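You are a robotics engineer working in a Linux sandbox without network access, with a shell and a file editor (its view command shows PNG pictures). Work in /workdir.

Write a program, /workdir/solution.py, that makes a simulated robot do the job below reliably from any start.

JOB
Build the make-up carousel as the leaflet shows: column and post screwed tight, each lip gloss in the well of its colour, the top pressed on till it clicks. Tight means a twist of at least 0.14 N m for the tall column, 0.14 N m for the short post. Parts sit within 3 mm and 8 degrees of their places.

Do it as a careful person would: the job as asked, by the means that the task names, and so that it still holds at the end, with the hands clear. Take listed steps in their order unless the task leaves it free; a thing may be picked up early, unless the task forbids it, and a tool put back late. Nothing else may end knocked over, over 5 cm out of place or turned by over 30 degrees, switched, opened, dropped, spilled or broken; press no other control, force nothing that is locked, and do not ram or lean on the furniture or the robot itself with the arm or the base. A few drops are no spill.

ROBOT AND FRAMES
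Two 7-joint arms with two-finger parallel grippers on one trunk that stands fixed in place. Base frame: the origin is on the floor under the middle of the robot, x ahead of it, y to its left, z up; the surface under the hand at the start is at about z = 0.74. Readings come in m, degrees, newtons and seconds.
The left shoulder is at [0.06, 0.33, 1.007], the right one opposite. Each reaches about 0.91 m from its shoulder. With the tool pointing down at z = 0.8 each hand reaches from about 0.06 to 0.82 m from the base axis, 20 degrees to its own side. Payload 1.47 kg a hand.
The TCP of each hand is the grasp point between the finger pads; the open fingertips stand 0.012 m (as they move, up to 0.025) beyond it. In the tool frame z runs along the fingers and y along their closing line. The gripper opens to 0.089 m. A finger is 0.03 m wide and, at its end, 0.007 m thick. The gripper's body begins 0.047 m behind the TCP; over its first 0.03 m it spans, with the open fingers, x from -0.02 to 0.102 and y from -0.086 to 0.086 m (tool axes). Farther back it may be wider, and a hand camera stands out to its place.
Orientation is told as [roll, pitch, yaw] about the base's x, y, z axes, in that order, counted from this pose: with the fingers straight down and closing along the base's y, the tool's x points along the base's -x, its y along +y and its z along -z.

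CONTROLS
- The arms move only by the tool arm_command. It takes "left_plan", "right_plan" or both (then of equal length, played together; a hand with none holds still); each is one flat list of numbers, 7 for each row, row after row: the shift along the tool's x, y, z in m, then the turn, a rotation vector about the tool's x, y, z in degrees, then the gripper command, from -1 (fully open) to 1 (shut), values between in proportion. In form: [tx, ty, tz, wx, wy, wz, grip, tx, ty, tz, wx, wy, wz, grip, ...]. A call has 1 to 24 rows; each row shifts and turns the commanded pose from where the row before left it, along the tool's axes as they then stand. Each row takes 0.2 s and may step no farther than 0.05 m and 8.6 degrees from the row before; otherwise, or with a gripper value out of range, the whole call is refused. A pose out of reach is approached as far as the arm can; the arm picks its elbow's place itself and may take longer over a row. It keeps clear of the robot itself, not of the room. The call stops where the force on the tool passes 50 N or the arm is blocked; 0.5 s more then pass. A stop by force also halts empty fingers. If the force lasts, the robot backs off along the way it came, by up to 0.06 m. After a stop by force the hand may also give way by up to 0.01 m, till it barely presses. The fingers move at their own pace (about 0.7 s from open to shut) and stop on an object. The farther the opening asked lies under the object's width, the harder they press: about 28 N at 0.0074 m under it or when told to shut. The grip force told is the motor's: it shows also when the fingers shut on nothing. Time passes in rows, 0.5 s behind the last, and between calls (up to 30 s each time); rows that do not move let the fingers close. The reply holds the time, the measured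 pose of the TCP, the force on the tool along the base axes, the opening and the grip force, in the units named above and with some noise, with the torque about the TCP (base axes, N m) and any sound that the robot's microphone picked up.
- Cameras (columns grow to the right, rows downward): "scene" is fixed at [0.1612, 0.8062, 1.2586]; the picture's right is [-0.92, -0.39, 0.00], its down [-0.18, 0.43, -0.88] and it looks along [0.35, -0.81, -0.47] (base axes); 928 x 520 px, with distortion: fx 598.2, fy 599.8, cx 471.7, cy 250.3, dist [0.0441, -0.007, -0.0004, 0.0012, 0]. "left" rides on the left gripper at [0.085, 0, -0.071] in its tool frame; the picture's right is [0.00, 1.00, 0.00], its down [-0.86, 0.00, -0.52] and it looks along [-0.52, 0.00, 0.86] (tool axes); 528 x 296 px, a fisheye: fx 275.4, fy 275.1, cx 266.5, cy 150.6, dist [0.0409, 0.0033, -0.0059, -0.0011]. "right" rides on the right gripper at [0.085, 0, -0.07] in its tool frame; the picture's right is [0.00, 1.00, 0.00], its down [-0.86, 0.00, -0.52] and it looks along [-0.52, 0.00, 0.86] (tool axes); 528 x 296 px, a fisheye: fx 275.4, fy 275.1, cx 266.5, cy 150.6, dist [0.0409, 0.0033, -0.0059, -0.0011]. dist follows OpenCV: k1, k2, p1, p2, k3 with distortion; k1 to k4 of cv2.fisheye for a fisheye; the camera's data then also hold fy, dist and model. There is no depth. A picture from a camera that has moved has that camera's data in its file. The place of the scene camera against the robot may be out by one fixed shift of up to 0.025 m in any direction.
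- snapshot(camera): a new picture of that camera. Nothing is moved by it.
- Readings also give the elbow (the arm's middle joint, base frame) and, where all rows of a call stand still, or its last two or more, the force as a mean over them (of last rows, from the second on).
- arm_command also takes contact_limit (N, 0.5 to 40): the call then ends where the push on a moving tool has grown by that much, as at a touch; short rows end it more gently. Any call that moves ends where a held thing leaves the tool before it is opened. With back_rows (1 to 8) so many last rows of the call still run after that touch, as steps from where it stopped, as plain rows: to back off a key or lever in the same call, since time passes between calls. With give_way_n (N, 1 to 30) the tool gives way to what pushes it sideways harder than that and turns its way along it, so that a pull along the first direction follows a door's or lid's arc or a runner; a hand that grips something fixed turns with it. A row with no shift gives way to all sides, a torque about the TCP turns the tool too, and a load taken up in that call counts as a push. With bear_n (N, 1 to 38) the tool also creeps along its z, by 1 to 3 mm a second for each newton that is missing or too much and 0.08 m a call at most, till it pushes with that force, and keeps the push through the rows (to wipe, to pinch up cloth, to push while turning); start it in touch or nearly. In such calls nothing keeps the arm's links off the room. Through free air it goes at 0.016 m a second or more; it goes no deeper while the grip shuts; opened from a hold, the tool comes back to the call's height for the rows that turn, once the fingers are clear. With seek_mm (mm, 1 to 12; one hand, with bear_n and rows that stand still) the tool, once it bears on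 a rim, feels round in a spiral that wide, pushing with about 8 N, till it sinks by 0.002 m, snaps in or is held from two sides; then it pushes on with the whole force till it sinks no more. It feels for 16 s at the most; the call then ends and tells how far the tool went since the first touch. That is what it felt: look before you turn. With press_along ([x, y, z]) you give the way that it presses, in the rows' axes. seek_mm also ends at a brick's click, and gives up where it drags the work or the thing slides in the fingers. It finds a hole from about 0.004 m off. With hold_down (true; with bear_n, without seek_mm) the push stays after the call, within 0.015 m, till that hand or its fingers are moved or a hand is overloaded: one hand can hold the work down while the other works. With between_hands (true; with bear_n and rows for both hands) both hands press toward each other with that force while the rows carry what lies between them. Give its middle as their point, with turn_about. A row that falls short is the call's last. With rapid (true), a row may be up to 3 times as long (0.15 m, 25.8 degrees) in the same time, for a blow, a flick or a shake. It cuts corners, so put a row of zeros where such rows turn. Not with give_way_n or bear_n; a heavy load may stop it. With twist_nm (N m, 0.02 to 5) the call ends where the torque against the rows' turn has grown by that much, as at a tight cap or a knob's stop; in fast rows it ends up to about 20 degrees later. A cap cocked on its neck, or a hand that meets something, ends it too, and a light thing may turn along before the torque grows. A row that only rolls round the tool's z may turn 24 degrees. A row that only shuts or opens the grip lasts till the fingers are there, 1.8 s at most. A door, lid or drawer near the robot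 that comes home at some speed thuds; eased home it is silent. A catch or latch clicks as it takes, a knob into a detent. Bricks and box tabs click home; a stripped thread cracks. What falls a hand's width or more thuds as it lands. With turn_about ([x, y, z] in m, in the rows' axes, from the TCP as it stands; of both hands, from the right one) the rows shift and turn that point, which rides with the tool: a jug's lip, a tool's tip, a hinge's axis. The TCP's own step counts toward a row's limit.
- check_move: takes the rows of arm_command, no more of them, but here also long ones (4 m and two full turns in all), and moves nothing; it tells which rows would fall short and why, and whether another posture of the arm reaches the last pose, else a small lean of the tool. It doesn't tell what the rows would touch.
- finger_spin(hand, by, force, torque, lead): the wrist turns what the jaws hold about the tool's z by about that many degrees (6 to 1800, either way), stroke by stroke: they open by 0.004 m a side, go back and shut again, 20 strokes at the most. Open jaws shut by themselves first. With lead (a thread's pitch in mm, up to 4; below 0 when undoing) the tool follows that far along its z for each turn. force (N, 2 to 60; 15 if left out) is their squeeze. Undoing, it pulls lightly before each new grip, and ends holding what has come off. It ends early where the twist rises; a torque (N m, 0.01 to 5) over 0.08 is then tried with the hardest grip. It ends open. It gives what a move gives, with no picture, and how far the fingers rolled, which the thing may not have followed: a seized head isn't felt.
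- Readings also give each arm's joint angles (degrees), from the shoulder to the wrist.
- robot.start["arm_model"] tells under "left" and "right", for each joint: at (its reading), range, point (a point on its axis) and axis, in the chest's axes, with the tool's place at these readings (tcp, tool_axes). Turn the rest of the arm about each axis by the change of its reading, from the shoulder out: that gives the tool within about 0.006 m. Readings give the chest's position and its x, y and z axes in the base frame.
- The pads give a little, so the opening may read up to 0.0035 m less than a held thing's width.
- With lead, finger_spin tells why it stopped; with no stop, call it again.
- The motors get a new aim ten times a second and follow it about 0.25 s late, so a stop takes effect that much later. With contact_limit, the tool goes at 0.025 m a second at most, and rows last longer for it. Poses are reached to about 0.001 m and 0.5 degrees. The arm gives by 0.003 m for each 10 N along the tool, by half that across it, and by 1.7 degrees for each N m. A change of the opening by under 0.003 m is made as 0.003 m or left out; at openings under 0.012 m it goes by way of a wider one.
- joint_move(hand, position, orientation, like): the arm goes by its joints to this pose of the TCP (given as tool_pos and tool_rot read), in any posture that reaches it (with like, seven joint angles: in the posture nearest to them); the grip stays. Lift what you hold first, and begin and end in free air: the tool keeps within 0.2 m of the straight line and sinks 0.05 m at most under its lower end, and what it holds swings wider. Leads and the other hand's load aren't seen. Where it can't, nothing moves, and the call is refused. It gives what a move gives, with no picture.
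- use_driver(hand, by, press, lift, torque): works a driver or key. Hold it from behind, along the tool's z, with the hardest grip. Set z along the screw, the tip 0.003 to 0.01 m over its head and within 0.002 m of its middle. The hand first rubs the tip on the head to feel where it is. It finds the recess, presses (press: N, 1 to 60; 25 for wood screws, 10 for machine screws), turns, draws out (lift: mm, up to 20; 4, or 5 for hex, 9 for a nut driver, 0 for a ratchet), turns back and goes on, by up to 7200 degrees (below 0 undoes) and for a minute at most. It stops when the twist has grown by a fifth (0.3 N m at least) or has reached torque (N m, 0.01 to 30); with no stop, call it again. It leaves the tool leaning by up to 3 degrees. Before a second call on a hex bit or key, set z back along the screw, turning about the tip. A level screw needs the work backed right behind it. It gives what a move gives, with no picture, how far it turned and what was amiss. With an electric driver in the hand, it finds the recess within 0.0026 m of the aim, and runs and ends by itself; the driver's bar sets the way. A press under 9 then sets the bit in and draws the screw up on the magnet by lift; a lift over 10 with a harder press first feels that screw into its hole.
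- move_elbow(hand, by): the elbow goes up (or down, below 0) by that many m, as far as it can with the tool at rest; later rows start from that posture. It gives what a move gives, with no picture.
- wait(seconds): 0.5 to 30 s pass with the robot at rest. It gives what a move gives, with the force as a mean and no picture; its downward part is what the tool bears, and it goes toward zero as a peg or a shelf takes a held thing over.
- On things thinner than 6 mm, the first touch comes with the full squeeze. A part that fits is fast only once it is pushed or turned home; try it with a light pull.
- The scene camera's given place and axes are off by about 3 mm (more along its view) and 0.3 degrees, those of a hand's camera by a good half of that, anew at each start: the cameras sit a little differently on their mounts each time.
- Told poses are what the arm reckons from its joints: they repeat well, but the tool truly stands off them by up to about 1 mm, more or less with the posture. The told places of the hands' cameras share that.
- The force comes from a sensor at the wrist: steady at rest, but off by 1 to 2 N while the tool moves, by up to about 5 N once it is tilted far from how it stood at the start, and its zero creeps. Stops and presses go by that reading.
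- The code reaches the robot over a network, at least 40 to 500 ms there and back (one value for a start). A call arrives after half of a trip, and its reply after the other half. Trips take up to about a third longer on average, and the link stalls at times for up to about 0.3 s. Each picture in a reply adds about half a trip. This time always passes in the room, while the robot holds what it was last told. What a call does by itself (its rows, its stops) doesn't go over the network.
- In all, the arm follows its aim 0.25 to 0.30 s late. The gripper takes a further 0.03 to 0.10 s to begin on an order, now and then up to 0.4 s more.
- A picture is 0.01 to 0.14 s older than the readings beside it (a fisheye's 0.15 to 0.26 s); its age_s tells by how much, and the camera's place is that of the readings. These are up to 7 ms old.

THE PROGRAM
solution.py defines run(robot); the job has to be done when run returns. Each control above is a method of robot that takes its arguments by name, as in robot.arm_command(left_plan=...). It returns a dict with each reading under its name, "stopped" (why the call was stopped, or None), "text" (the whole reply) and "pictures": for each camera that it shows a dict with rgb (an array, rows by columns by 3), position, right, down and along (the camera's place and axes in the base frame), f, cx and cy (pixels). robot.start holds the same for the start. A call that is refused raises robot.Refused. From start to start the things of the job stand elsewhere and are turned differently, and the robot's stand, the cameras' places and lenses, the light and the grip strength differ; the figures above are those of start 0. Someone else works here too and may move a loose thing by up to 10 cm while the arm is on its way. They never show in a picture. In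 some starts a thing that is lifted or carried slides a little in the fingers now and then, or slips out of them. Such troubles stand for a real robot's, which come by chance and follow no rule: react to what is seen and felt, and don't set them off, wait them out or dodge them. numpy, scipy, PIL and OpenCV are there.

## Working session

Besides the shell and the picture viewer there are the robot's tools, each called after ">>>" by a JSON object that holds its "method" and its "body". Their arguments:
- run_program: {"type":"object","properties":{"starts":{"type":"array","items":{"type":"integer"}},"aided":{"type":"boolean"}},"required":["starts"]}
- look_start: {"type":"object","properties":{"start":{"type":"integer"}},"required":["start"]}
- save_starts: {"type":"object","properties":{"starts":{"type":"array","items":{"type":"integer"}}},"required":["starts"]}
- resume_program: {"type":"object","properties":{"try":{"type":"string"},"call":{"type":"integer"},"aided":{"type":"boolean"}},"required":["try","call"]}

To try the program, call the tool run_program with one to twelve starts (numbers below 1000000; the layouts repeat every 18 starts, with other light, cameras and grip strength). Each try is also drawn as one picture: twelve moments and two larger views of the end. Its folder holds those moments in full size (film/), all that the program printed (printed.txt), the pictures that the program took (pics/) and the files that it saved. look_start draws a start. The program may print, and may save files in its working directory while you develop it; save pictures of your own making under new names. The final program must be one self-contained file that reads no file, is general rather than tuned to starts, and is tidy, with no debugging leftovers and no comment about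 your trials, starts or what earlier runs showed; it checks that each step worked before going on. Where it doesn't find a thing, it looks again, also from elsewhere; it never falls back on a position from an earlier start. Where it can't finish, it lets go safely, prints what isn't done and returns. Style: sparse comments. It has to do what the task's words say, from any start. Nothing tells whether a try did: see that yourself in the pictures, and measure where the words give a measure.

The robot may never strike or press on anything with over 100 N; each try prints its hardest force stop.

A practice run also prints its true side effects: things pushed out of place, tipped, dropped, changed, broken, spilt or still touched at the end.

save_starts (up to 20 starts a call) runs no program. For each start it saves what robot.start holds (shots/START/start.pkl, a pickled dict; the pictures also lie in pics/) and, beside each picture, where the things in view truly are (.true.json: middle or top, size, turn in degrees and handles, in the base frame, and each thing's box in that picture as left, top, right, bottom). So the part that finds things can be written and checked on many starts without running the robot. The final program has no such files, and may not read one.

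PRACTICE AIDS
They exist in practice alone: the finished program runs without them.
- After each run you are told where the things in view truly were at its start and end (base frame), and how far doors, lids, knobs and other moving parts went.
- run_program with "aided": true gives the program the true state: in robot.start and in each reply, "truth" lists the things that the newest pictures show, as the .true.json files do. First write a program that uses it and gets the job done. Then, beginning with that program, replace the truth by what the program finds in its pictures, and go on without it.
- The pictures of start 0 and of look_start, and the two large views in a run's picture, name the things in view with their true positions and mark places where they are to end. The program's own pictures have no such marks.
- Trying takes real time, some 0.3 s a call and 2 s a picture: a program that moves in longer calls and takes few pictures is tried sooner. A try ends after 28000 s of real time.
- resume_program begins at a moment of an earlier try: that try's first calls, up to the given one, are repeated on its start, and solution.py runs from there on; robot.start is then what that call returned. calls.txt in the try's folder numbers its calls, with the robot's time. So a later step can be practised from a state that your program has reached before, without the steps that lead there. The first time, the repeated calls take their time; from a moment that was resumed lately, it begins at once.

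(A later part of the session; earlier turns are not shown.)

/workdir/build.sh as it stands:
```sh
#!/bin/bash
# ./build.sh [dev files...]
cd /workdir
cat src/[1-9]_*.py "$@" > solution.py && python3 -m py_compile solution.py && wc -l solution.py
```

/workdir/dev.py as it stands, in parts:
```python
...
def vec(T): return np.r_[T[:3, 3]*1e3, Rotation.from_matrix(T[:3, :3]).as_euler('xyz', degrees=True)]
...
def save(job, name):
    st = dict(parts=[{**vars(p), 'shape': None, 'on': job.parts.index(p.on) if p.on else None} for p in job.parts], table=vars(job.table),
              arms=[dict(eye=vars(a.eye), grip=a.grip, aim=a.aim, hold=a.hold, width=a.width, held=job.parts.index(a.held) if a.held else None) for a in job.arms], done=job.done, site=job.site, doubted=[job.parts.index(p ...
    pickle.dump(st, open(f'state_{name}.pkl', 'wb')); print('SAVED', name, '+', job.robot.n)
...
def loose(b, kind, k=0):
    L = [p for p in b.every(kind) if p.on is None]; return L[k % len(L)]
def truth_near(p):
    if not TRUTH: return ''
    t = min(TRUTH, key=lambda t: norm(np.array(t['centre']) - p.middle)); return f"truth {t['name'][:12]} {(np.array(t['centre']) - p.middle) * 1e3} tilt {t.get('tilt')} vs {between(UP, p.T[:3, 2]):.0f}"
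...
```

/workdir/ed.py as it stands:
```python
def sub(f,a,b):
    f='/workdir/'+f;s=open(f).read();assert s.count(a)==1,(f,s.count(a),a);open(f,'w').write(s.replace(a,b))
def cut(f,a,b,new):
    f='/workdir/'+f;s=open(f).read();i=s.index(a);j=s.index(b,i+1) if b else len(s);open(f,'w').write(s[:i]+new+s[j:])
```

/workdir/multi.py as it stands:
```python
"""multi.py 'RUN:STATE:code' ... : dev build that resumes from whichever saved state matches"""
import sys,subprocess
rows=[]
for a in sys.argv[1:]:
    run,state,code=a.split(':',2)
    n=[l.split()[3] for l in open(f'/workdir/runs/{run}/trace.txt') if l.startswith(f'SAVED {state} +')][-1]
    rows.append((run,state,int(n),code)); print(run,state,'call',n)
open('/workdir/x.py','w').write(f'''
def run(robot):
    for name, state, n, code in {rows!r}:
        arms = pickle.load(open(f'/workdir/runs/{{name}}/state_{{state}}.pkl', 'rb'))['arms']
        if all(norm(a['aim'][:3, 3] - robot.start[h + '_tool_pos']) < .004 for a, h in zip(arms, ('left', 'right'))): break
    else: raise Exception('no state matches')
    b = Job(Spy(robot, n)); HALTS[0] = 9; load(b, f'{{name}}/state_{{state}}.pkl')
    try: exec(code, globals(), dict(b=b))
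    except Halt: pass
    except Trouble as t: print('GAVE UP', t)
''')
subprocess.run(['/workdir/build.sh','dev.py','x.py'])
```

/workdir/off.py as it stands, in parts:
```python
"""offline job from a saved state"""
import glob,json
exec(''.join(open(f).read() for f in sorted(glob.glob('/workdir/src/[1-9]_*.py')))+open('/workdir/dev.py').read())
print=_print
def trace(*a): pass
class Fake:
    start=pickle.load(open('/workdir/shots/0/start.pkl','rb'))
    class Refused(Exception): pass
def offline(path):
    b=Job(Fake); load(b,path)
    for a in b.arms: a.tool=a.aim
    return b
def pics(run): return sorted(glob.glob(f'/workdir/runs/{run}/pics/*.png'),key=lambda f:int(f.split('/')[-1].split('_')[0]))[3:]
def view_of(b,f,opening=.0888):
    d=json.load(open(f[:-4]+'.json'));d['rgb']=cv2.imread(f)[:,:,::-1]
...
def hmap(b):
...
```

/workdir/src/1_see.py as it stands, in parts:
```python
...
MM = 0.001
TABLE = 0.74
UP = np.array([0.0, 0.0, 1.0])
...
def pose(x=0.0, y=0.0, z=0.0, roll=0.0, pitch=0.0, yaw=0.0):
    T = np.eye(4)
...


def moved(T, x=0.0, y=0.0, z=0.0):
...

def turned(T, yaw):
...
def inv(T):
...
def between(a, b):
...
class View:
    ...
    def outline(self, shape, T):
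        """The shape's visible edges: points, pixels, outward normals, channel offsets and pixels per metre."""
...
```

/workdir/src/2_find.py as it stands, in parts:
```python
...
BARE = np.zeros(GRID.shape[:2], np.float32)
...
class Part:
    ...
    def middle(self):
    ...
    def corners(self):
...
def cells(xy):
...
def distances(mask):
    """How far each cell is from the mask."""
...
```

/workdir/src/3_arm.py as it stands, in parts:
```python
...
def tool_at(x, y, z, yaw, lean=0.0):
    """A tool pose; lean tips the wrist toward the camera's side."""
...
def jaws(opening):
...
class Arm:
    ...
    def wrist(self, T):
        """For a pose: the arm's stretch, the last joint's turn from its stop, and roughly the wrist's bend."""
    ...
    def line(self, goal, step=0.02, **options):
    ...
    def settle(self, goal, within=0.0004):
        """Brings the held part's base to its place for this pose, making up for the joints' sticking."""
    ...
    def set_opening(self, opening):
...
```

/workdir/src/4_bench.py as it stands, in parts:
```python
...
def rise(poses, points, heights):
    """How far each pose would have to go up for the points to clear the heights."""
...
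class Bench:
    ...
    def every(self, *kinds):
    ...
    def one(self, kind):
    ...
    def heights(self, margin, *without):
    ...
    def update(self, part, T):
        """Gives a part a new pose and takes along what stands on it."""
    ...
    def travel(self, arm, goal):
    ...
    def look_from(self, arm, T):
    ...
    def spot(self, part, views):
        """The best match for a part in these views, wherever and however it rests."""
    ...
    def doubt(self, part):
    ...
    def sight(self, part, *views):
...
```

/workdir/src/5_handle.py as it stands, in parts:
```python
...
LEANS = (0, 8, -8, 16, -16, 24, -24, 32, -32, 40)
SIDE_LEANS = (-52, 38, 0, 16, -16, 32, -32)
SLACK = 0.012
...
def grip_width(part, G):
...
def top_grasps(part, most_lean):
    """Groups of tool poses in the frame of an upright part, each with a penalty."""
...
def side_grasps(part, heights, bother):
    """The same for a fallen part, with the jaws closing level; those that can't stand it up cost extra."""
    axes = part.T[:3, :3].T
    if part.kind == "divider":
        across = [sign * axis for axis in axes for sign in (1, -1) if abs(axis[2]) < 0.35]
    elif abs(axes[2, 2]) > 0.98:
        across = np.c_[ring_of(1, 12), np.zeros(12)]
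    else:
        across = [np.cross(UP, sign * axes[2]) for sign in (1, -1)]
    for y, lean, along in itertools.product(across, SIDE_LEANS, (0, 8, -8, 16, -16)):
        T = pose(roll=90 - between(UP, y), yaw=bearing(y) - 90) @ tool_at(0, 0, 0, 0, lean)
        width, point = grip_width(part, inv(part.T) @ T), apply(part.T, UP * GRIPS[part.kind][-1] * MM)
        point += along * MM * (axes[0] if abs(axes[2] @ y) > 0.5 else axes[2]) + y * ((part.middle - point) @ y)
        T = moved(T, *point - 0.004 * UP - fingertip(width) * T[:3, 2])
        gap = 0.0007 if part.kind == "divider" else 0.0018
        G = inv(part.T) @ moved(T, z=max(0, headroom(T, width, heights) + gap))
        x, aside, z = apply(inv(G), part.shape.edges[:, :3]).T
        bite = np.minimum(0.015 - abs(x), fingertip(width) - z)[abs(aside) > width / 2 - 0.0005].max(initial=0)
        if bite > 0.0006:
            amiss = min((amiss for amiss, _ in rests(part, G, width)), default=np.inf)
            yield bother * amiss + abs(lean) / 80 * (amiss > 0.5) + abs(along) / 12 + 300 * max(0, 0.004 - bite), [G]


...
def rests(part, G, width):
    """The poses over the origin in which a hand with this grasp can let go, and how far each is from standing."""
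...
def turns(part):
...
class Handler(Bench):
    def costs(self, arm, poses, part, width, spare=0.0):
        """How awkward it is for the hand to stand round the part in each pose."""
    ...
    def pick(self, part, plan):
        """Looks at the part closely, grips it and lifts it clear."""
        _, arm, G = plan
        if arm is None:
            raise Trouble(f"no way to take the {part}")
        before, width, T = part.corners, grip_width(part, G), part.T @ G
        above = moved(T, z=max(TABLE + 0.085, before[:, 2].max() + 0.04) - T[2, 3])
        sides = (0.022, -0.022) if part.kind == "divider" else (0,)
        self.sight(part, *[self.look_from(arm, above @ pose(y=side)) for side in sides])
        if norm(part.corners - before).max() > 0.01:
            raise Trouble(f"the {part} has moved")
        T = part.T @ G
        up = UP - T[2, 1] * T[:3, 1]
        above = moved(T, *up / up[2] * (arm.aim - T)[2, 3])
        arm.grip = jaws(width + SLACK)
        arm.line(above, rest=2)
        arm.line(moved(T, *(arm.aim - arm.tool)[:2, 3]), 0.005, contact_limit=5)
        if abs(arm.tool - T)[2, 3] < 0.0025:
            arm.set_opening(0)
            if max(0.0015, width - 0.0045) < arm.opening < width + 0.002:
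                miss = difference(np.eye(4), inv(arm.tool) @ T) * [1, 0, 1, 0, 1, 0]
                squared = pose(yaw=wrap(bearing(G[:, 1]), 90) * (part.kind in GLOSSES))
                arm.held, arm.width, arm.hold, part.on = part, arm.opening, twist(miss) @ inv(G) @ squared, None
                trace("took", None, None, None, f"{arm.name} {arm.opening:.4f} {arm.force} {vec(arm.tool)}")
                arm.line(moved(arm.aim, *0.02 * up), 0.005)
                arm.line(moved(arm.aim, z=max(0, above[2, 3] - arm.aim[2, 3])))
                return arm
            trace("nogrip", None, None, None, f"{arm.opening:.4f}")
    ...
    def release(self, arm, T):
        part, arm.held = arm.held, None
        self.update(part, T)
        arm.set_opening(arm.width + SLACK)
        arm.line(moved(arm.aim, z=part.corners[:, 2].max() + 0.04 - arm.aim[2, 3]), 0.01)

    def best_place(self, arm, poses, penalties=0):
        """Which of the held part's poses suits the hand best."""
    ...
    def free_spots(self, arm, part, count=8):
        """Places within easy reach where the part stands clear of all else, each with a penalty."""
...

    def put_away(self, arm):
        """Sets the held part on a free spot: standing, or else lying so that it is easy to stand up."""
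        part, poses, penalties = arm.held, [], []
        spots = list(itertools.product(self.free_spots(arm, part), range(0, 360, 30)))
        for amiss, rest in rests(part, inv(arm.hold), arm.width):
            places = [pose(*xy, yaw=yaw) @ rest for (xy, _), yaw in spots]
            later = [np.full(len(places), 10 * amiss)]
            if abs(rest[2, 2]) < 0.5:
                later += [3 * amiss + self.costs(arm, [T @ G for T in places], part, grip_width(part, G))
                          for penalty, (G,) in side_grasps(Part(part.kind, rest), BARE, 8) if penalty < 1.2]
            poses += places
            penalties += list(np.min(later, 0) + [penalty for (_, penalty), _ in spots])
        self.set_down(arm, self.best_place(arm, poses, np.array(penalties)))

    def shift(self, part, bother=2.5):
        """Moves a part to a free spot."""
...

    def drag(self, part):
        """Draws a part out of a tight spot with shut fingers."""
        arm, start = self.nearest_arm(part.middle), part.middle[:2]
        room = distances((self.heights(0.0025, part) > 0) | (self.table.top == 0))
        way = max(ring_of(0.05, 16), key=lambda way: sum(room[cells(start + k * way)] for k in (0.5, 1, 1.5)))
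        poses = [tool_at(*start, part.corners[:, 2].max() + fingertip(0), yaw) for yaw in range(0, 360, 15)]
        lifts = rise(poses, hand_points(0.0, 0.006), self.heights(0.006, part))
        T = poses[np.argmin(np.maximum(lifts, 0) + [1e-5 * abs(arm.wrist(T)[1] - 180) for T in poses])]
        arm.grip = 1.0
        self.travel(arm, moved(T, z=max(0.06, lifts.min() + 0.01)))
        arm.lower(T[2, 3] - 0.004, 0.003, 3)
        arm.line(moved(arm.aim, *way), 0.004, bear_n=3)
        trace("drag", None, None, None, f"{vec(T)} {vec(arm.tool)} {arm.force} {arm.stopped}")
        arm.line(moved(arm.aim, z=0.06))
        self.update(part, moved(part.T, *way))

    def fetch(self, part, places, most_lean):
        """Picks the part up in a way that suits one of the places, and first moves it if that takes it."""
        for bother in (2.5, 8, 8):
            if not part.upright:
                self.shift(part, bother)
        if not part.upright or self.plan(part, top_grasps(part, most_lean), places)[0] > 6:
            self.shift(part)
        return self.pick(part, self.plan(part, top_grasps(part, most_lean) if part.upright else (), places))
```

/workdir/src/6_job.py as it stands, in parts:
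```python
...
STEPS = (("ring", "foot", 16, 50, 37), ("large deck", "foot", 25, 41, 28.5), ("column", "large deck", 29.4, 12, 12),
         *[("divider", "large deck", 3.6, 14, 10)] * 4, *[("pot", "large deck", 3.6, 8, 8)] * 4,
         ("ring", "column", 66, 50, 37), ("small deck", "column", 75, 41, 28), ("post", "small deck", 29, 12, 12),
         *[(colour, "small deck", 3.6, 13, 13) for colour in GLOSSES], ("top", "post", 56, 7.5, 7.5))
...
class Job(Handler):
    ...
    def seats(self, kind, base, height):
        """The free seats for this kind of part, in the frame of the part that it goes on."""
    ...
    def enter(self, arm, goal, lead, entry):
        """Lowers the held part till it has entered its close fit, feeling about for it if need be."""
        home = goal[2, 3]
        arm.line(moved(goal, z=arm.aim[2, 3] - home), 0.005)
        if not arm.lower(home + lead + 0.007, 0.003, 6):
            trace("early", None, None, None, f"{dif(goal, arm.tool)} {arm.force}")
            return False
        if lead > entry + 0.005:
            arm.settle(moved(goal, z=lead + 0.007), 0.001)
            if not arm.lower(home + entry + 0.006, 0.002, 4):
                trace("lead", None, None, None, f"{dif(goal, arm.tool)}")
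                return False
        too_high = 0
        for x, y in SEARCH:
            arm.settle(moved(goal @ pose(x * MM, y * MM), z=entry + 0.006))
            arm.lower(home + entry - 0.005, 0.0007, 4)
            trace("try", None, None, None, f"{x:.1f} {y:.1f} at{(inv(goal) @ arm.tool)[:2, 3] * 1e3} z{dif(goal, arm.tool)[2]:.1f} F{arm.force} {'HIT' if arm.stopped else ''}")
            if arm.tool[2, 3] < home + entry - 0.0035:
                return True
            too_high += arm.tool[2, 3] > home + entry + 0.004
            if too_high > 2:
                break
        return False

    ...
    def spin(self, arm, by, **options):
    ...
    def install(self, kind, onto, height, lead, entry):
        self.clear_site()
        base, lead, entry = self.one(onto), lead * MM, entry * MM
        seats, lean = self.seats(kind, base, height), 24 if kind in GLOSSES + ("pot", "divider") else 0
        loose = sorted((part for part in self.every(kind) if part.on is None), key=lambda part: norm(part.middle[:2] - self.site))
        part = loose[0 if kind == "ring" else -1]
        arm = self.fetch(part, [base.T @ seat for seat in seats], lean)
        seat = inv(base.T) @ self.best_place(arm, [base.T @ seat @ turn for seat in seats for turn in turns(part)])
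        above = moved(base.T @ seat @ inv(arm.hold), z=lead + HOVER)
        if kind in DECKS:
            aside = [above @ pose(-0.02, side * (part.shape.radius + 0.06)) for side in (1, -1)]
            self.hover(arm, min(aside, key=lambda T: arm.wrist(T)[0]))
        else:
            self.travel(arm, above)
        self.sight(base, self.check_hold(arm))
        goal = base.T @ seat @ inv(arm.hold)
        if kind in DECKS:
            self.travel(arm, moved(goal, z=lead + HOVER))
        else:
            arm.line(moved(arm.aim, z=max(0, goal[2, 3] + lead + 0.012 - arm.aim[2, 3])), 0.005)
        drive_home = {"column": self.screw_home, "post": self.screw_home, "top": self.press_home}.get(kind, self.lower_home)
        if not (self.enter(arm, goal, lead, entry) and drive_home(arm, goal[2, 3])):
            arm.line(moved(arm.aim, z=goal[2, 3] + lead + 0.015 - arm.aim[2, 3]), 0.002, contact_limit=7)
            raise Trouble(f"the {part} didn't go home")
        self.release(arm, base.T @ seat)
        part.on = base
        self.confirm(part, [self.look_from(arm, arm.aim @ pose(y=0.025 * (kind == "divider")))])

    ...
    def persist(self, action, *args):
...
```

View /workdir/v/a.png

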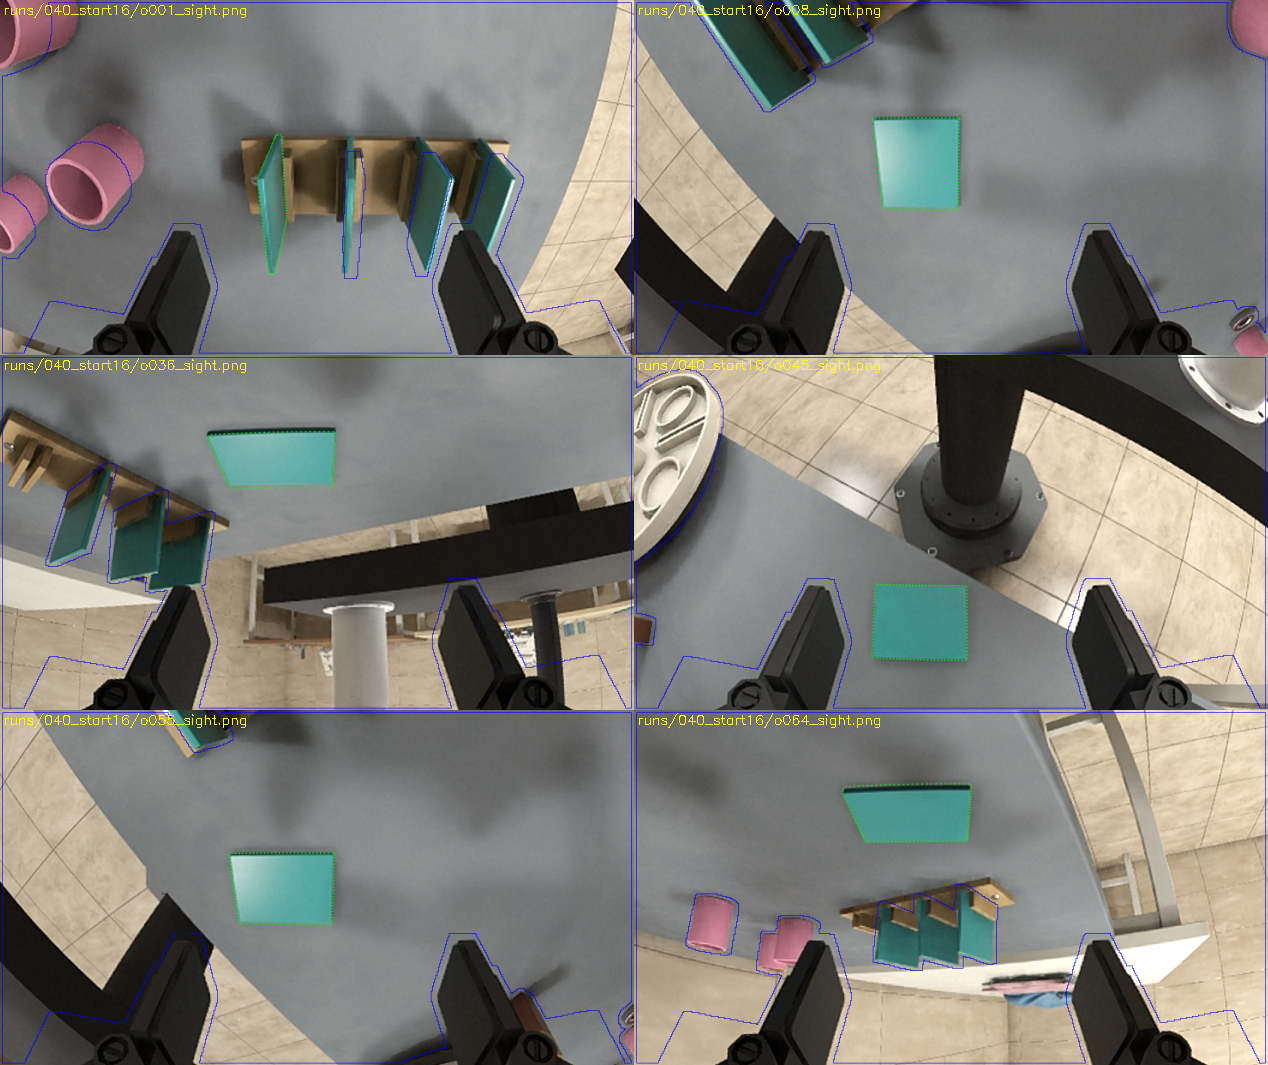

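```bash
cd /workdir; python3 - <<'EOT'
from ed import *
f='src/5_handle.py'
sub(f,'SIDE_LEANS = (-52, 38, 0, 16, -16, 32, -32)','SIDE_LEANS = (-52, 38, 0, 16, -16, 32, -32, -45)')
sub(f,'gap = 0.0007 if part.kind == "divider" else 0.0018','gap = -0.0006 if part.kind == "divider" else 0.0018')
sub(f,'''        sides = (0.022, -0.022) if part.kind == "divider" else (0,)
        self.sight(part, *[self.look_from(arm, above @ pose(y=side)) for side in sides])
''','''        looks = [above]
        if part.kind == "divider" and part.upright:
            looks = [above @ pose(y=side) for side in (0.022, -0.022)]
        elif part.kind == "divider":
            looks = [tool_at(*part.middle[:2], above[2, 3], arm.spin(above))]
        self.sight(part, *[self.look_from(arm, look) for look in looks])
''')
sub(f,'''        arm.grip = jaws(width + SLACK)
        arm.line(above, rest=2)
''','''        arm.grip = jaws(width + SLACK)
        arm.line(above, rest=2)
''')
sub(f,'''            arm.set_opening(0)
            if max(''','''            arm.set_opening(width - SLACK if width > 0.042 else 0)
            if max(''')
sub(f,'''        arm.line(moved(arm.aim, z=part.corners[:, 2].max() + 0.04 - arm.aim[2, 3]), 0.01)
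''','''        room_to_open = rise([arm.aim], arm.outline(), self.heights(0.0025))[0]
        arm.line(moved(arm.aim, z=max(room_to_open, part.corners[:, 2].max() + 0.04 - arm.aim[2, 3])), 0.01)
''')
sub(f,'later = [np.full(len(places), 10 * amiss)]','later = [np.full(len(places), 10 if part.kind == "divider" else 10 * amiss)]')
cut(f,'        for bother in (2.5, 8, 8):\n            if not part.upright:',None,'') if 0 else None
s=open(f).read(); i=s.index('        for bother in (2.5, 8, 8):\n')
open(f,'w').write(s[:i]+'''        plan = self.direct_plan(part, places, most_lean)
        for bother in (2.5, 8, 8):
            if plan[0] > (6 if bother < 8 or not part.upright else 12):
                self.shift(part, bother)
                plan = self.direct_plan(part, places, most_lean)
        return self.pick(part, plan)
''')
sub(f,'''    def fetch(self, part, places, most_lean):''','''    def direct_plan(self, part, places, most_lean):
        """A fallen divider is too thin to stand, so it goes to its place held by its edges."""
        if part.kind == "divider" and not part.upright:
            return self.plan(part, side_grasps(part, self.heights(0.0, part), 0), places)
        return self.plan(part, top_grasps(part, most_lean) if part.upright else (), places)

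    def fetch(self, part, places, most_lean):''')
sub('src/6_job.py','arm.settle(moved(goal @ pose(x * MM, y * MM), z=entry + 0.006))','arm.settle(moved(goal, x * MM, y * MM, entry + 0.006))')
EOT
sed -n '/def plan/,/return best/p' src/5_handle.py
```

```text
    def plan(self, part, groups, places=()):
        """The cost, the arm and the grasp that best serve to take the part, and to bring it to one of the places."""
        best = (np.inf, None, None)
        for (penalty, grasps), arm in itertools.product(groups, self.arms):
            cost = penalty + 0.3 * (arm is not self.active) + 3 * (not places) * norm((part.middle - arm.shoulder)[:2])
            if cost < best[0]:
                width = grip_width(part, grasps[0])
                picks = self.costs(arm, [part.T @ G for G in grasps], part, width)
                cost += picks.min()
                if places and cost < best[0]:
                    cost += self.costs(arm, [T @ G for T in places for G in grasps], part, width, 0.008).min()
                if cost < best[0]:
                    best = cost, arm, grasps[picks.argmin()]
        return best
```

```bash
cd /workdir; python3 - <<'EOT'
from ed import *
f='src/5_handle.py'
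sub(f,'looks = [tool_at(*part.middle[:2], above[2, 3], arm.spin(above))]','looks = [tool_at(*part.middle[:2], above[2, 3], arm.spin(above)), above]')
sub(f,'''        for bother in (2.5, 8, 8):
            if plan[0] > (6 if bother < 8 or not part.upright else 12):
''','''        for bother, limit in ((2.5, 6), (8, 12), (8, 12)):
            if plan[0] > limit:
''')
EOT
cat > t7.py <<'EOT'
exec(open('/workdir/off.py').read())
rng=np.random.default_rng(1)
for run in ['039_start16','039_start19','035_start9','035_start13']:
  for k in range(6):
    b=offline(f'{run}/state_6.pkl'); base=b.one('large deck')
    p=[p for p in b.every('divider') if not p.on][0]
    b.update(base,turned(base.T,rng.uniform(0,360)))
    room=distances((b.heights(0.0,p)>0)|(b.table.top==0))
    while 1:
        xy=base.T[:2,3]+(p.T-base.T)[:2,3]*rng.uniform(0,1)+rng.normal(0,.03,2)
        if room[cells(xy)]>.037: break
    p.T=pose(*xy,TABLE,yaw=rng.uniform(0,360))@pose(0,.022,.0015,roll=90)
    log=[]
    def pick(part,plan):
        c,arm,G=plan; log.append(f'pick {arm and arm.name} c{c:.1f}'+(f' tilt {between(-UP,(part.T@G)[:3,2]):.0f} w{grip_width(part,G)}' if arm else ''))
        if arm: arm.held,arm.hold,arm.width,arm.opening=part,inv(G),grip_width(part,G),grip_width(part,G); b.active=arm
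        return arm
    def set_down(arm,T): log.append(f'down {vec(T)}'); arm.held.T=T; arm.held=None
    def drag(part): log.append('drag')
    b.pick,b.set_down,b.drag=pick,set_down,drag
    t=time.time()
    try: b.fetch(p,[base.T@s for s in b.seats('divider',base,3.6)],24)
    except Trouble as e: log.append(str(e))
    print(run,xy*1e3,' | '.join(log),'%.1fs'%(time.time()-t))
EOT
python3 t7.py | sed 's/  */ /g'
```

```text
039_start16 [478.3 55.8] pick left c4.8 tilt 0 w0.044 | down [428.4 121. 742.4 90. 0. 60. ] | pick right c1.5 tilt 52 w0.055 1.7s
039_start16 [469.1 55.7] pick left c4.7 tilt 0 w0.044 | down [459. 50.9 742.4 90. 0. 150. ] | pick left c2.6 tilt 52 w0.055 1.7s
039_start16 [464. 220.8] pick left c2.1 tilt 38 w0.055 | down [476. 206.6 742.4 90. 0. -30. ] | pick left c1.7 tilt 38 w0.055 | down [476. 206.6 743.3 90. 0. -30. ] | pick left c1.5 tilt 38 w0.055 | down [476. 206.6 744.2 90. 0. -30. ] | pick None cinf 3.9s
039_start16 [466.6 159.2] pick left c4.6 tilt 52 w0.055 0.5s
039_start16 [532.4 55.9] pick left c4.9 tilt 0 w0.044 | down [460.5 82.5 742.4 90. 0. 90. ] | pick left c3.5 tilt 45 w0.055 1.5s
039_start16 [473.1 70.1] pick left c4.6 tilt 38 w0.055 | down [461.5 50.9 742.4 90. 0. 150. ] | pick left c1.7 tilt 52 w0.055 1.5s
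039_start19 [573.2 179.3] pick left c4.9 tilt 0 w0.044 | down [561. 249.1 742.4 90. 0. -30. ] | pick left c1.1 tilt 52 w0.055 1.3s
039_start19 [567.2 290. ] pick left c3.0 tilt 38 w0.055 | down [567.5 263. 742.4 90. 0. 180. ] | pick left c1.9 tilt 52 w0.055 1.6s
039_start19 [541. 212.4] pick left c5.1 tilt 45 w0.055 0.4s
039_start19 [593.4 193.8] pick left c4.9 tilt 0 w0.055 | down [592.5 173. 742.4 90. 0. 180. ] | pick left c2.0 tilt 52 w0.055 | down [592.5 173. 743.3 90. 0. 180. ] | pick left c1.7 tilt 52 w0.055 | down [592.5 173. 744.2 90. 0. 180. ] | pick None cinf 3.7s
039_start19 [565. 301.] pick left c3.5 tilt 38 w0.055 | down [565. 263. 742.4 90. 0. 180. ] | pick left c1.8 tilt 52 w0.055 | down [565. 263. 743.3 90. 0. 180. ] | pick left c1.6 tilt 52 w0.055 | down [565. 263. 744.2 90. 0. 180. ] | pick None cinf 4.1s
039_start19 [549.1 313.9] pick left c4.9 tilt 0 w0.044 | down [539. 265.9 742.4 90. 0. 150. ] | pick left c2.0 tilt 52 w0.055 | down [550. 263. 743.3 90. 0. 180. ] | pick left c1.6 tilt 52 w0.055 | down [550. 263. 744.2 90. 0. 180. ] | pick None cinf 4.0s
035_start9 [433. 51.2] pick right c3.2 tilt 38 w0.055 | down [410.5 52.5 742.4 90. 0. 90. ] | pick right c5.4 tilt 45 w0.055 1.5s
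035_start9 [478.3 31.4] pick left c2.4 tilt 52 w0.055 | down [460.9 39. 742.4 90. 0. 120. ] | pick left c1.8 tilt 52 w0.055 | down [460.9 39. 743.3 90. 0. 120. ] | pick left c1.6 tilt 52 w0.055 | down [460.9 39. 744.2 90. 0. 120. ] | pick None cinf 4.2s
035_start9 [448.7 61.4] pick left c4.7 tilt 0 w0.044 | down [425.5 62.5 742.4 90. 0. 90. ] | pick left c1.9 tilt 38 w0.055 | down [428.4 51.5 743.3 90. 0. 120. ] | pick left c1.5 tilt 52 w0.055 | down [428.4 51.5 744.2 90. 0. 120. ] | pick None cinf 3.9s
035_start9 [422.9 52.4] pick left c4.7 tilt 0 w0.055 | down [453.4 41.5 742.4 90. 0. 120. ] | pick left c1.8 tilt 52 w0.055 | down [453.4 41.5 743.3 90. 0. 120. ] | pick left c1.6 tilt 52 w0.055 | down [453.4 41.5 744.2 90. 0. 120. ] | pick None cinf 4.2s
035_start9 [477.5 40.1] pick right c3.6 tilt 38 w0.055 | down [ 538.5 13.4 742.4 90. 0. -150. ] | pick right c1.1 tilt 52 w0.055 1.4s
035_start9 [455.9 28.1] pick left c4.8 tilt 0 w0.055 | down [485.9 31.5 742.4 90. -0. 120. ] | pick left c1.9 tilt 52 w0.055 | down [485.9 31.5 743.3 90. 0. 120. ] | pick left c1.7 tilt 52 w0.055 | down [485.9 31.5 744.2 90. 0. 120. ] | pick None cinf 4.4s
035_start13 [519.3 69. ] pick left c2.9 tilt 38 w0.055 | down [459. 83.4 742.4 90. 0. 150. ] | pick left c1.8 tilt 52 w0.055 | down [459. 83.4 743.3 90. 0. 150. ] | pick left c1.6 tilt 52 w0.055 | down [459. 83.4 744.2 90. 0. 150. ] | pick None cinf 4.2s
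035_start13 [484.1 144.2] pick left c3.0 tilt 38 w0.055 | down [474. 125.9 742.4 90. 0. 150. ] | pick left c1.8 tilt 52 w0.055 | down [496. 164.1 743.3 90. 0. -30. ] | pick left c2.4 tilt 38 w0.055 3.3s
035_start13 [515. 142.9] pick left c4.7 tilt 0 w0.044 | down [504. 123.4 742.4 90. 0. 150. ] | pick left c1.8 tilt 52 w0.055 | down [504. 123.4 743.3 90. 0. 150. ] | pick left c1.6 tilt 52 w0.055 | down [504. 123.4 744.2 90. 0. 150. ] | pick None cinf 4.6s
035_start13 [468.4 196.8] pick left c4.6 tilt 0 w0.044 | down [456.5 165.9 742.4 90. 0. 150. ] | pick left c1.7 tilt 38 w0.055 | down [456.5 165.9 743.3 90. 0. 150. ] | pick left c1.5 tilt 38 w0.055 | down [456.5 165.9 744.2 90. 0. 150. ] | pick None cinf 4.8s
035_start13 [513.1 180.6] pick left c4.7 tilt 0 w0.044 | down [523.5 199.1 742.4 90. 0. -30. ] | pick left c1.7 tilt 52 w0.055 | down [523.5 199.1 743.3 90. 0. -30. ] | pick left c1.5 tilt 52 w0.055 | down [523.5 199.1 744.2 90. 0. -30. ] | pick None cinf 4.6s
035_start13 [468.5 152.4] pick left c2.4 tilt 52 w0.055 | down [438.5 201.6 742.4 90. 0. -30. ] | pick left c1.5 tilt 52 w0.055 | down [438.5 201.6 743.3 90. 0. -30. ] | pick left c1.3 tilt 52 w0.055 | down [438.5 201.6 744.2 90. 0. -30. ] | pick None cinf 5.0s
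```

```bash
cd /workdir; python3 - <<'EOT'
from ed import *
f='src/5_handle.py'
cut(f,'    def put_away(self, arm):','    def drag(self, part):','''    def put_away(self, arm, goals=()):
        """Sets the held part on a free spot: standing, or else lying so that it is easy to stand up or take to a goal."""
        part, poses, penalties = arm.held, [], []
        spots = list(itertools.product(self.free_spots(arm, part), range(0, 360, 30)))
        for amiss, rest in rests(part, inv(arm.hold), arm.width):
            places = [pose(*xy, yaw=yaw) @ rest for (xy, _), yaw in spots]
            later = [np.full(len(places), 10 if part.kind == "divider" else 10 * amiss)]
            regrips = side_grasps(Part(part.kind, rest), BARE, 0 if goals else 8) if abs(rest[2, 2]) < 0.5 else ()
            for (penalty, (G,)), other in itertools.product(regrips, self.arms if goals else [arm]):
                cost = lambda poses: self.costs(other, [T @ G for T in poses], part, grip_width(part, G), 0.008)
                if penalty < 1.2 and (onward := cost(goals).min() if goals else 0) < 6:
                    later.append(3 * amiss + onward + cost(places))
            poses += places
            penalties += list(np.min(later, 0) + [penalty for (_, penalty), _ in spots])
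        self.set_down(arm, self.best_place(arm, poses, np.array(penalties)))

    def shift(self, part, bother=2.5, goals=()):
        """Moves a part to a free spot."""
        groups = list(top_grasps(part, 40)) if part.upright else []
        if part.T[2, 2] < 0.98:
            groups += side_grasps(part, self.heights(0.0, part), bother)
        plan = self.plan(part, groups)
        if plan[1] is None:
            self.drag(part)
            raise self.doubt(part)
        self.put_away(self.pick(part, plan), goals)

''')
s=open(f).read(); i=s.index('    def direct_plan(')
open(f,'w').write(s[:i]+'''    def fetch(self, part, places, most_lean):
        """Picks the part up in a way that suits one of the places, and first moves it if that takes it."""
        # A fallen divider is too thin to be stood up; it goes to its slot held by its edges.
        goals = [T @ turn for T in places for turn in turns(part) if part.kind == "divider"]
        for bother, limit in ((2.5, 6), (8, 12), (8, 12), (None, np.inf)):
            if part.upright:
                plan = self.plan(part, top_grasps(part, most_lean), places)
            else:
                plan = self.plan(part, side_grasps(part, self.heights(0.0, part), 0) if goals else (), goals)
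            if plan[0] <= limit:
                return self.pick(part, plan)
            self.shift(part, 0 if goals else bother, goals)
''')
EOT
sed -i 's/def set_down(arm,T): log.append(f.down {vec(T)}.); arm.held.T=T;/def set_down(arm,T): log.append(f"down {vec(T)[[0,1,5]]}"); arm.held.T=moved(T, z=TABLE - apply(T, arm.held.shape.corners)[:, 2].min());/' t7.py
python3 t7.py | sed 's/  */ /g'; python3 t_put.py | grep -c then
```

```text
039_start16 [478.3 55.8] pick left c1.9 tilt 0 w0.044 | down [ 496.6 59. -120. ] | pick right c1.7 tilt 52 w0.055 2.0s
039_start16 [469.1 55.7] pick left c1.9 tilt 0 w0.044 | down [459. 50.9 150. ] | pick left c2.8 tilt 52 w0.055 1.9s
039_start16 [464. 220.8] pick left c1.7 tilt 0 w0.055 | down [454. 206.6 30. ] | pick right c2.3 tilt 45 w0.055 1.7s
039_start16 [466.6 159.2] pick right c2.1 tilt 52 w0.055 0.5s
039_start16 [532.4 55.9] pick left c2.1 tilt 0 w0.044 | down [508.4 49. 120. ] | pick left c1.6 tilt 52 w0.055 1.6s
039_start16 [473.1 70.1] pick left c1.9 tilt 0 w0.055 | down [484. 184.1 30. ] | pick right c1.8 tilt 52 w0.055 1.9s
039_start19 [573.2 179.3] pick left c2.0 tilt 0 w0.044 | down [561. 249.1 -30. ] | pick left c1.3 tilt 52 w0.055 1.6s
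039_start19 [567.2 290. ] pick left c2.0 tilt 0 w0.044 | down [539.5 285. -90. ] | pick right c1.6 tilt 52 w0.055 1.7s
039_start19 [541. 212.4] pick left c5.1 tilt 45 w0.055 0.5s
039_start19 [593.4 193.8] pick left c2.1 tilt 0 w0.055 | down [ 511.6 181.5 -120. ] | pick right c1.6 tilt 52 w0.055 1.6s
039_start19 [565. 301.] pick left c2.0 tilt 0 w0.044 | down [565. 263. 180.] | pick left c1.2 tilt 52 w0.055 1.7s
039_start19 [549.1 313.9] pick left c2.1 tilt 0 w0.044 | down [522. 285. -90.] | pick right c1.6 tilt 52 w0.055 1.4s
035_start9 [433. 51.2] pick left c1.9 tilt 0 w0.044 | down [514. 96.6 30. ] | pick right c1.7 tilt 52 w0.055 1.7s
035_start9 [478.3 31.4] pick left c2.0 tilt 0 w0.055 | down [ 538.5 13.4 -150. ] | pick right c1.6 tilt 52 w0.055 1.8s
035_start9 [448.7 61.4] pick left c1.9 tilt 0 w0.044 | down [486.5 81.6 30. ] | pick right c1.8 tilt 52 w0.055 1.7s
035_start9 [422.9 52.4] pick left c1.8 tilt 0 w0.055 | down [469. 121.6 30. ] | pick right c1.7 tilt 52 w0.055 1.8s
035_start9 [477.5 40.1] pick left c2.0 tilt 0 w0.055 | down [ 538.5 13.4 -150. ] | pick right c1.6 tilt 52 w0.055 1.8s
035_start9 [455.9 28.1] pick left c2.0 tilt 0 w0.055 | down [474. 111.6 30. ] | pick right c1.7 tilt 52 w0.055 1.9s
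035_start13 [519.3 69. ] pick left c2.7 tilt 0 w0.055 | down [ 481. 83.4 -150. ] | pick right c2.1 tilt 52 w0.055 1.5s
035_start13 [484.1 144.2] pick left c2.3 tilt 52 w0.055 0.5s
035_start13 [515. 142.9] pick left c1.9 tilt 0 w0.044 | down [ 534.1 131.5 -120. ] | pick right c1.6 tilt 52 w0.055 1.6s
035_start13 [468.4 196.8] pick left c1.7 tilt 0 w0.044 | down [ 478.5 165.9 -150. ] | pick left c1.4 tilt 0 w0.044 | down [ 478.5 165.9 -150. ] | pick left c1.4 tilt 0 w0.044 | down [ 478.5 165.9 -150. ] | pick None cinf 4.2s
035_start13 [513.1 180.6] pick left c1.9 tilt 0 w0.044 | down [ 531.6 169. -120. ] | pick right c1.8 tilt 52 w0.055 1.8s
035_start13 [468.5 152.4] pick left c1.8 tilt 0 w0.055 | down [ 486.6 141.5 -120. ] | pick right c1.6 tilt 52 w0.055 1.9s
10
```

```bash
cd /workdir; cat >> t7.py <<'EOT'
    if 'None' in log[-1]:
        goals=[base.T@s@t for s in b.seats('divider',base,3.6) for t in turns(p)]
        print([ (xy*1e3,round(c,1)) for xy,c in b.free_spots(b.arms[0],p)])
        for H in (BARE,b.heights(0.0,p)):
          for pen,(G,) in side_grasps(p,H,0):
            for a in b.arms:
                o=b.costs(a,[T@G for T in goals],p,grip_width(p,G),.008).min()
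                if o<12: print(H is BARE,a.name,'%.2f onward %.1f pick %.1f'%(pen,o,b.costs(a,[p.T@G],p,.055)[0]),vec(p.T@G),np.array(a.wrist(moved(p.T@G,z=.05)))*[1e3,1,1])
        im=hmap(b); cv2.imwrite('v/a.png',cv2.resize(im,None,fx=2,fy=2,interpolation=0))
EOT
python3 t7.py | sed 's/  */ /g;s/np.float64//g;s/array//g' | sed -n '/None/,$p'
```

```text
035_start13 [468.4 196.8] pick left c1.7 tilt 0 w0.044 | down [ 478.5 165.9 -150. ] | pick left c1.4 tilt 0 w0.044 | down [ 478.5 165.9 -150. ] | pick left c1.4 tilt 0 w0.044 | down [ 478.5 165.9 -150. ] | pick None cinf 4.3s
[(([467.5, 185. ]), (0.0)), (([417.5, 185. ]), (0.1)), (([470., 135.]), (0.1)), (([517.5, 182.5]), (0.1)), (([420. , 132.5]), (0.1)), (([520. , 132.5]), (0.1)), (([562.5, 160. ]), (0.2)), (([442.5, 87.5]), (0.2))]
035_start13 [513.1 180.6] pick left c1.9 tilt 0 w0.044 | down [ 531.6 169. -120. ] | pick right c1.8 tilt 52 w0.055 1.7s
035_start13 [468.5 152.4] pick left c1.8 tilt 0 w0.055 | down [ 486.6 141.5 -120. ] | pick right c1.6 tilt 52 w0.055 1.8s
```

```bash
cd /workdir; python3 - <<'EOT'
from ed import *
f='src/5_handle.py'
sub(f,'10 if part.kind == "divider" else 10 * amiss','10 * amiss + 8 * (part.kind == "divider")')
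sub(f,'self.shift(part, 0 if goals else bother, goals)','self.shift(part, bother, goals)')
sub('src/6_job.py','''        part = loose[0 if kind == "ring" else -1]
''','''        part = min(loose if kind == "ring" else loose[::-1], key=lambda part: part.upright)
''')
EOT
python3 t7.py | sed 's/  */ /g;s/np.float64//g;s/array//g' | cut -c1-250
cat >> dev.py <<'EOT'
def flattest(b):
    """lets each divider fall on the table, then installs it"""
    for k in range(4):
        p = loose(b, 'divider', k)
        xy = b.site + (p.middle[:2] - b.site) * (.5 + .04 * k)
        def go():
            arm = b.pick(p, b.plan(p, top_grasps(p, 24)))
            b.travel(arm, turned(moved(arm.aim, *(np.r_[xy, TABLE + .04] - (arm.aim @ arm.hold)[:3, 3])), 40 * k * arm.side))
            arm.width = np.inf; arm.held = None; arm.set_opening(.03); arm.held = p
        b.persist(go); b.persist(lambda: None); print('FOUND', vec(p.T), truth_near(p))
        b.persist(b.install, *STEPS[b.done]); b.done += 1; save(b, b.done); print('IN', truth_near(p))
EOT
python3 multi.py '039_start15:3:flattest(b)' '039_start16:3:flattest(b)' '039_start19:3:flattest(b)'
```

```text
039_start16 [478.3 55.8] pick left c4.8 tilt 0 w0.044 | down [ 496.6 59. -120. ] | pick right c1.7 tilt 52 w0.055 1.8s
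039_start16 [469.1 55.7] pick left c4.7 tilt 0 w0.044 | down [459. 50.9 150. ] | pick left c2.8 tilt 52 w0.055 1.8s
039_start16 [464. 220.8] pick left c2.1 tilt 38 w0.055 | down [454. 206.6 30. ] | pick right c2.3 tilt 45 w0.055 1.6s
039_start16 [466.6 159.2] pick right c2.1 tilt 52 w0.055 0.5s
039_start16 [532.4 55.9] pick left c4.9 tilt 0 w0.044 | down [508.4 49. 120. ] | pick left c1.6 tilt 52 w0.055 1.5s
039_start16 [473.1 70.1] pick left c4.6 tilt 38 w0.055 | down [484. 184.1 30. ] | pick right c1.8 tilt 52 w0.055 1.8s
039_start19 [573.2 179.3] pick left c4.9 tilt 0 w0.044 | down [561. 249.1 -30. ] | pick left c1.3 tilt 52 w0.055 1.5s
039_start19 [567.2 290. ] pick left c3.0 tilt 38 w0.055 | down [567.5 263. 180. ] | pick left c2.1 tilt 52 w0.055 1.7s
039_start19 [541. 212.4] pick left c5.1 tilt 45 w0.055 0.5s
039_start19 [593.4 193.8] pick left c4.9 tilt 0 w0.055 | down [ 511.6 181.5 -120. ] | pick right c1.6 tilt 52 w0.055 1.6s
039_start19 [565. 301.] pick left c3.5 tilt 38 w0.055 | down [565. 263. 180.] | pick left c1.2 tilt 52 w0.055 1.6s
039_start19 [549.1 313.9] pick left c4.9 tilt 0 w0.044 | down [522. 285. -90.] | pick right c1.6 tilt 52 w0.055 1.4s
035_start9 [433. 51.2] pick right c3.2 tilt 38 w0.055 | down [466.5 119.1 30. ] | pick right c1.9 tilt 45 w0.055 1.7s
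035_start9 [478.3 31.4] pick left c2.4 tilt 52 w0.055 | down [408. 52.5 90. ] | pick right c3.3 tilt 45 w0.055 1.5s
035_start9 [448.7 61.4] pick left c4.7 tilt 0 w0.044 | down [486.5 81.6 30. ] | pick right c1.8 tilt 52 w0.055 1.6s
035_start9 [422.9 52.4] pick left c4.7 tilt 0 w0.055 | down [469. 121.6 30. ] | pick right c1.7 tilt 52 w0.055 1.7s
035_start9 [477.5 40.1] pick right c3.6 tilt 38 w0.055 | down [ 538.5 13.4 -150. ] | pick right c1.3 tilt 52 w0.055 1.6s
035_start9 [455.9 28.1] pick left c4.8 tilt 0 w0.055 | down [474. 111.6 30. ] | pick right c1.7 tilt 52 w0.055 1.8s
035_start13 [519.3 69. ] pick left c2.9 tilt 38 w0.055 | down [520. 115. -30.] | pick left c0.7 tilt 0 w0.003 1.0s
035_start13 [484.1 144.2] pick left c2.3 tilt 52 w0.055 0.5s
035_start13 [515. 142.9] pick left c4.7 tilt 0 w0.044 | down [ 534.1 131.5 -120. ] | pick right c1.6 tilt 52 w0.055 1.6s
035_start13 [468.4 196.8] pick left c4.6 tilt 0 w0.044 | down [ 478.5 165.9 -150. ] | pick left c10.3 tilt 38 w0.044 | down [486.6 174. 0. ] | pick right c0.6 tilt 52 w0.003 3.3s
035_start13 [513.1 180.6] pick left c4.7 tilt 0 w0.044 | down [ 531.6 169. -120. ] | pick right c1.8 tilt 52 w0.055 1.7s
035_start13 [468.5 152.4] pick left c2.4 tilt 52 w0.055 | down [467.5 152.5 -30. ] | pick left c0.8 tilt 0 w0.003 1.4s
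1768 solution.py
039_start15 3 call 149
039_start16 3 call 137
039_start19 3 call 157
<string>:1346: UserWarning: Gimbal lock detected. Setting third angle to zero since it is not possible to uniquely determine all angles.
```

```bash
cd /workdir; python3 - <<'EOT'
from ed import *
f='src/5_handle.py'
sub(f,'for bother, limit in ((2.5, 6),','for bother, limit in ((0 if goals else 2.5, 6),')
EOT
python3 multi.py '039_start15:3:flattest(b)' '039_start16:3:flattest(b)' '039_start19:3:flattest(b)'
```

```text
1768 solution.py
039_start15 3 call 149
039_start16 3 call 137
039_start19 3 call 157
```

>>> {"method": "resume_program", "body": {"try": "039_start16", "call": 137, "aided": true}}

```text
start 16: the program ran to its end; ended at 902 s after 268 calls; force stops 0; side effects: none; picture: runs/041_start16/film.png
truly, at the start (base frame, m): carousel foot middle [0.578, -0.13, 0.773], turned 0.0 degrees; bearing ring middle [0.708, -0.164, 0.744], turned 145.0 degrees; bearing ring middle [0.449, -0.151, 0.744], turned 118.0 degrees; divider middle [0.478, 0.28, 0.768], turned -90.0 degrees; brush pot middle [0.726, -0.234, 0.763], turned -138.0 degrees; divider middle [0.511, 0.28, 0.768], turned -90.0 degrees; brush pot middle [0.712, 0.176, 0.763], turned 128.0 degrees; divider middle [0.55, 0.28, 0.768], turned -90.0 degrees; brush pot middle [0.687, 0.264, 0.763], turned -64.0 degrees; divider middle [0.586, 0.28, 0.768], turned -90.0 degrees; brush pot middle [0.788, 0.297, 0.763], turned 61.0 degrees; lip gloss middle [0.703, -0.348, 0.771], turned -13.0 degrees; lip gloss middle [0.424, -0.369, 0.771], turned -57.0 degrees; lip gloss middle [0.502, -0.536, 0.771], turned -54.0 degrees; lip gloss middle [0.561, -0.014, 0.771], turned -62.0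 degrees; large deck middle [0.536, 0.119, 0.754], turned -84.0 degrees
truly, at the end (base frame, m): carousel foot middle [0.462, -0.114, 0.773], turned 20.0 degrees; bearing ring middle [0.708, -0.164, 0.744], turned 145.0 degrees; divider middle [0.505, -0.066, 0.791], turned 49.0 degrees; brush pot middle [0.726, -0.234, 0.763], turned -138.0 degrees; divider middle [0.509, -0.158, 0.791], turned -41.0 degrees; brush pot middle [0.712, 0.176, 0.763], turned 128.0 degrees; divider middle [0.42, -0.162, 0.791], turned -132.0 degrees; brush pot middle [0.687, 0.264, 0.763], turned -64.0 degrees; divider middle [0.416, -0.071, 0.791], turned -41.0 degrees; brush pot middle [0.788, 0.297, 0.763], turned 61.0 degrees; lip gloss middle [0.703, -0.348, 0.771], turned -13.0 degrees; lip gloss middle [0.424, -0.369, 0.771], turned -57.0 degrees; lip gloss middle [0.502, -0.536, 0.771], turned -54.0 degrees; lip gloss middle [0.561, -0.014, 0.771], turned -62.0 degrees; large deck middle [0.462, -0.114, 0.779], turned -131.0 degrees; small deck middle [0.576, -0.305, 0.754], turned 160.0 degrees
FOUND [525.7  82.7 741.5  90.   -0.   89.7] truth divider [ 0.3 -0.6 -0.5] tilt 90 vs 90
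IN truth divider [2.4 1.5 0.4] tilt 6 vs 0
FOUND [487.6  99.  741.5  90.    0.  -49.6] truth divider [ 0.2  0.3 -0.5] tilt 90 vs 90
IN truth divider [-2.1 -1.8  0.4] tilt 6 vs 0
FOUND [513.  152.8 741.5  90.    0.  -10.5] truth divider [ 1.  -0.2 -0.5] tilt 90 vs 90
IN truth divider [ 1.5 -0.4  0.4] tilt 178 vs 0
FOUND [442.5 146.4 741.5  90.   -0.   25.3] truth divider [ 0.1 -0.5 -0.5] tilt 90 vs 90
Trying again: the divider isn't where it should be.
Trying again: the divider isn't where it should be.
Trying again: the divider isn't where it should be.
Trying again: the divider isn't where it should be.
IN truth divider [-0.   0.7  0.4] tilt 0 vs 0
```

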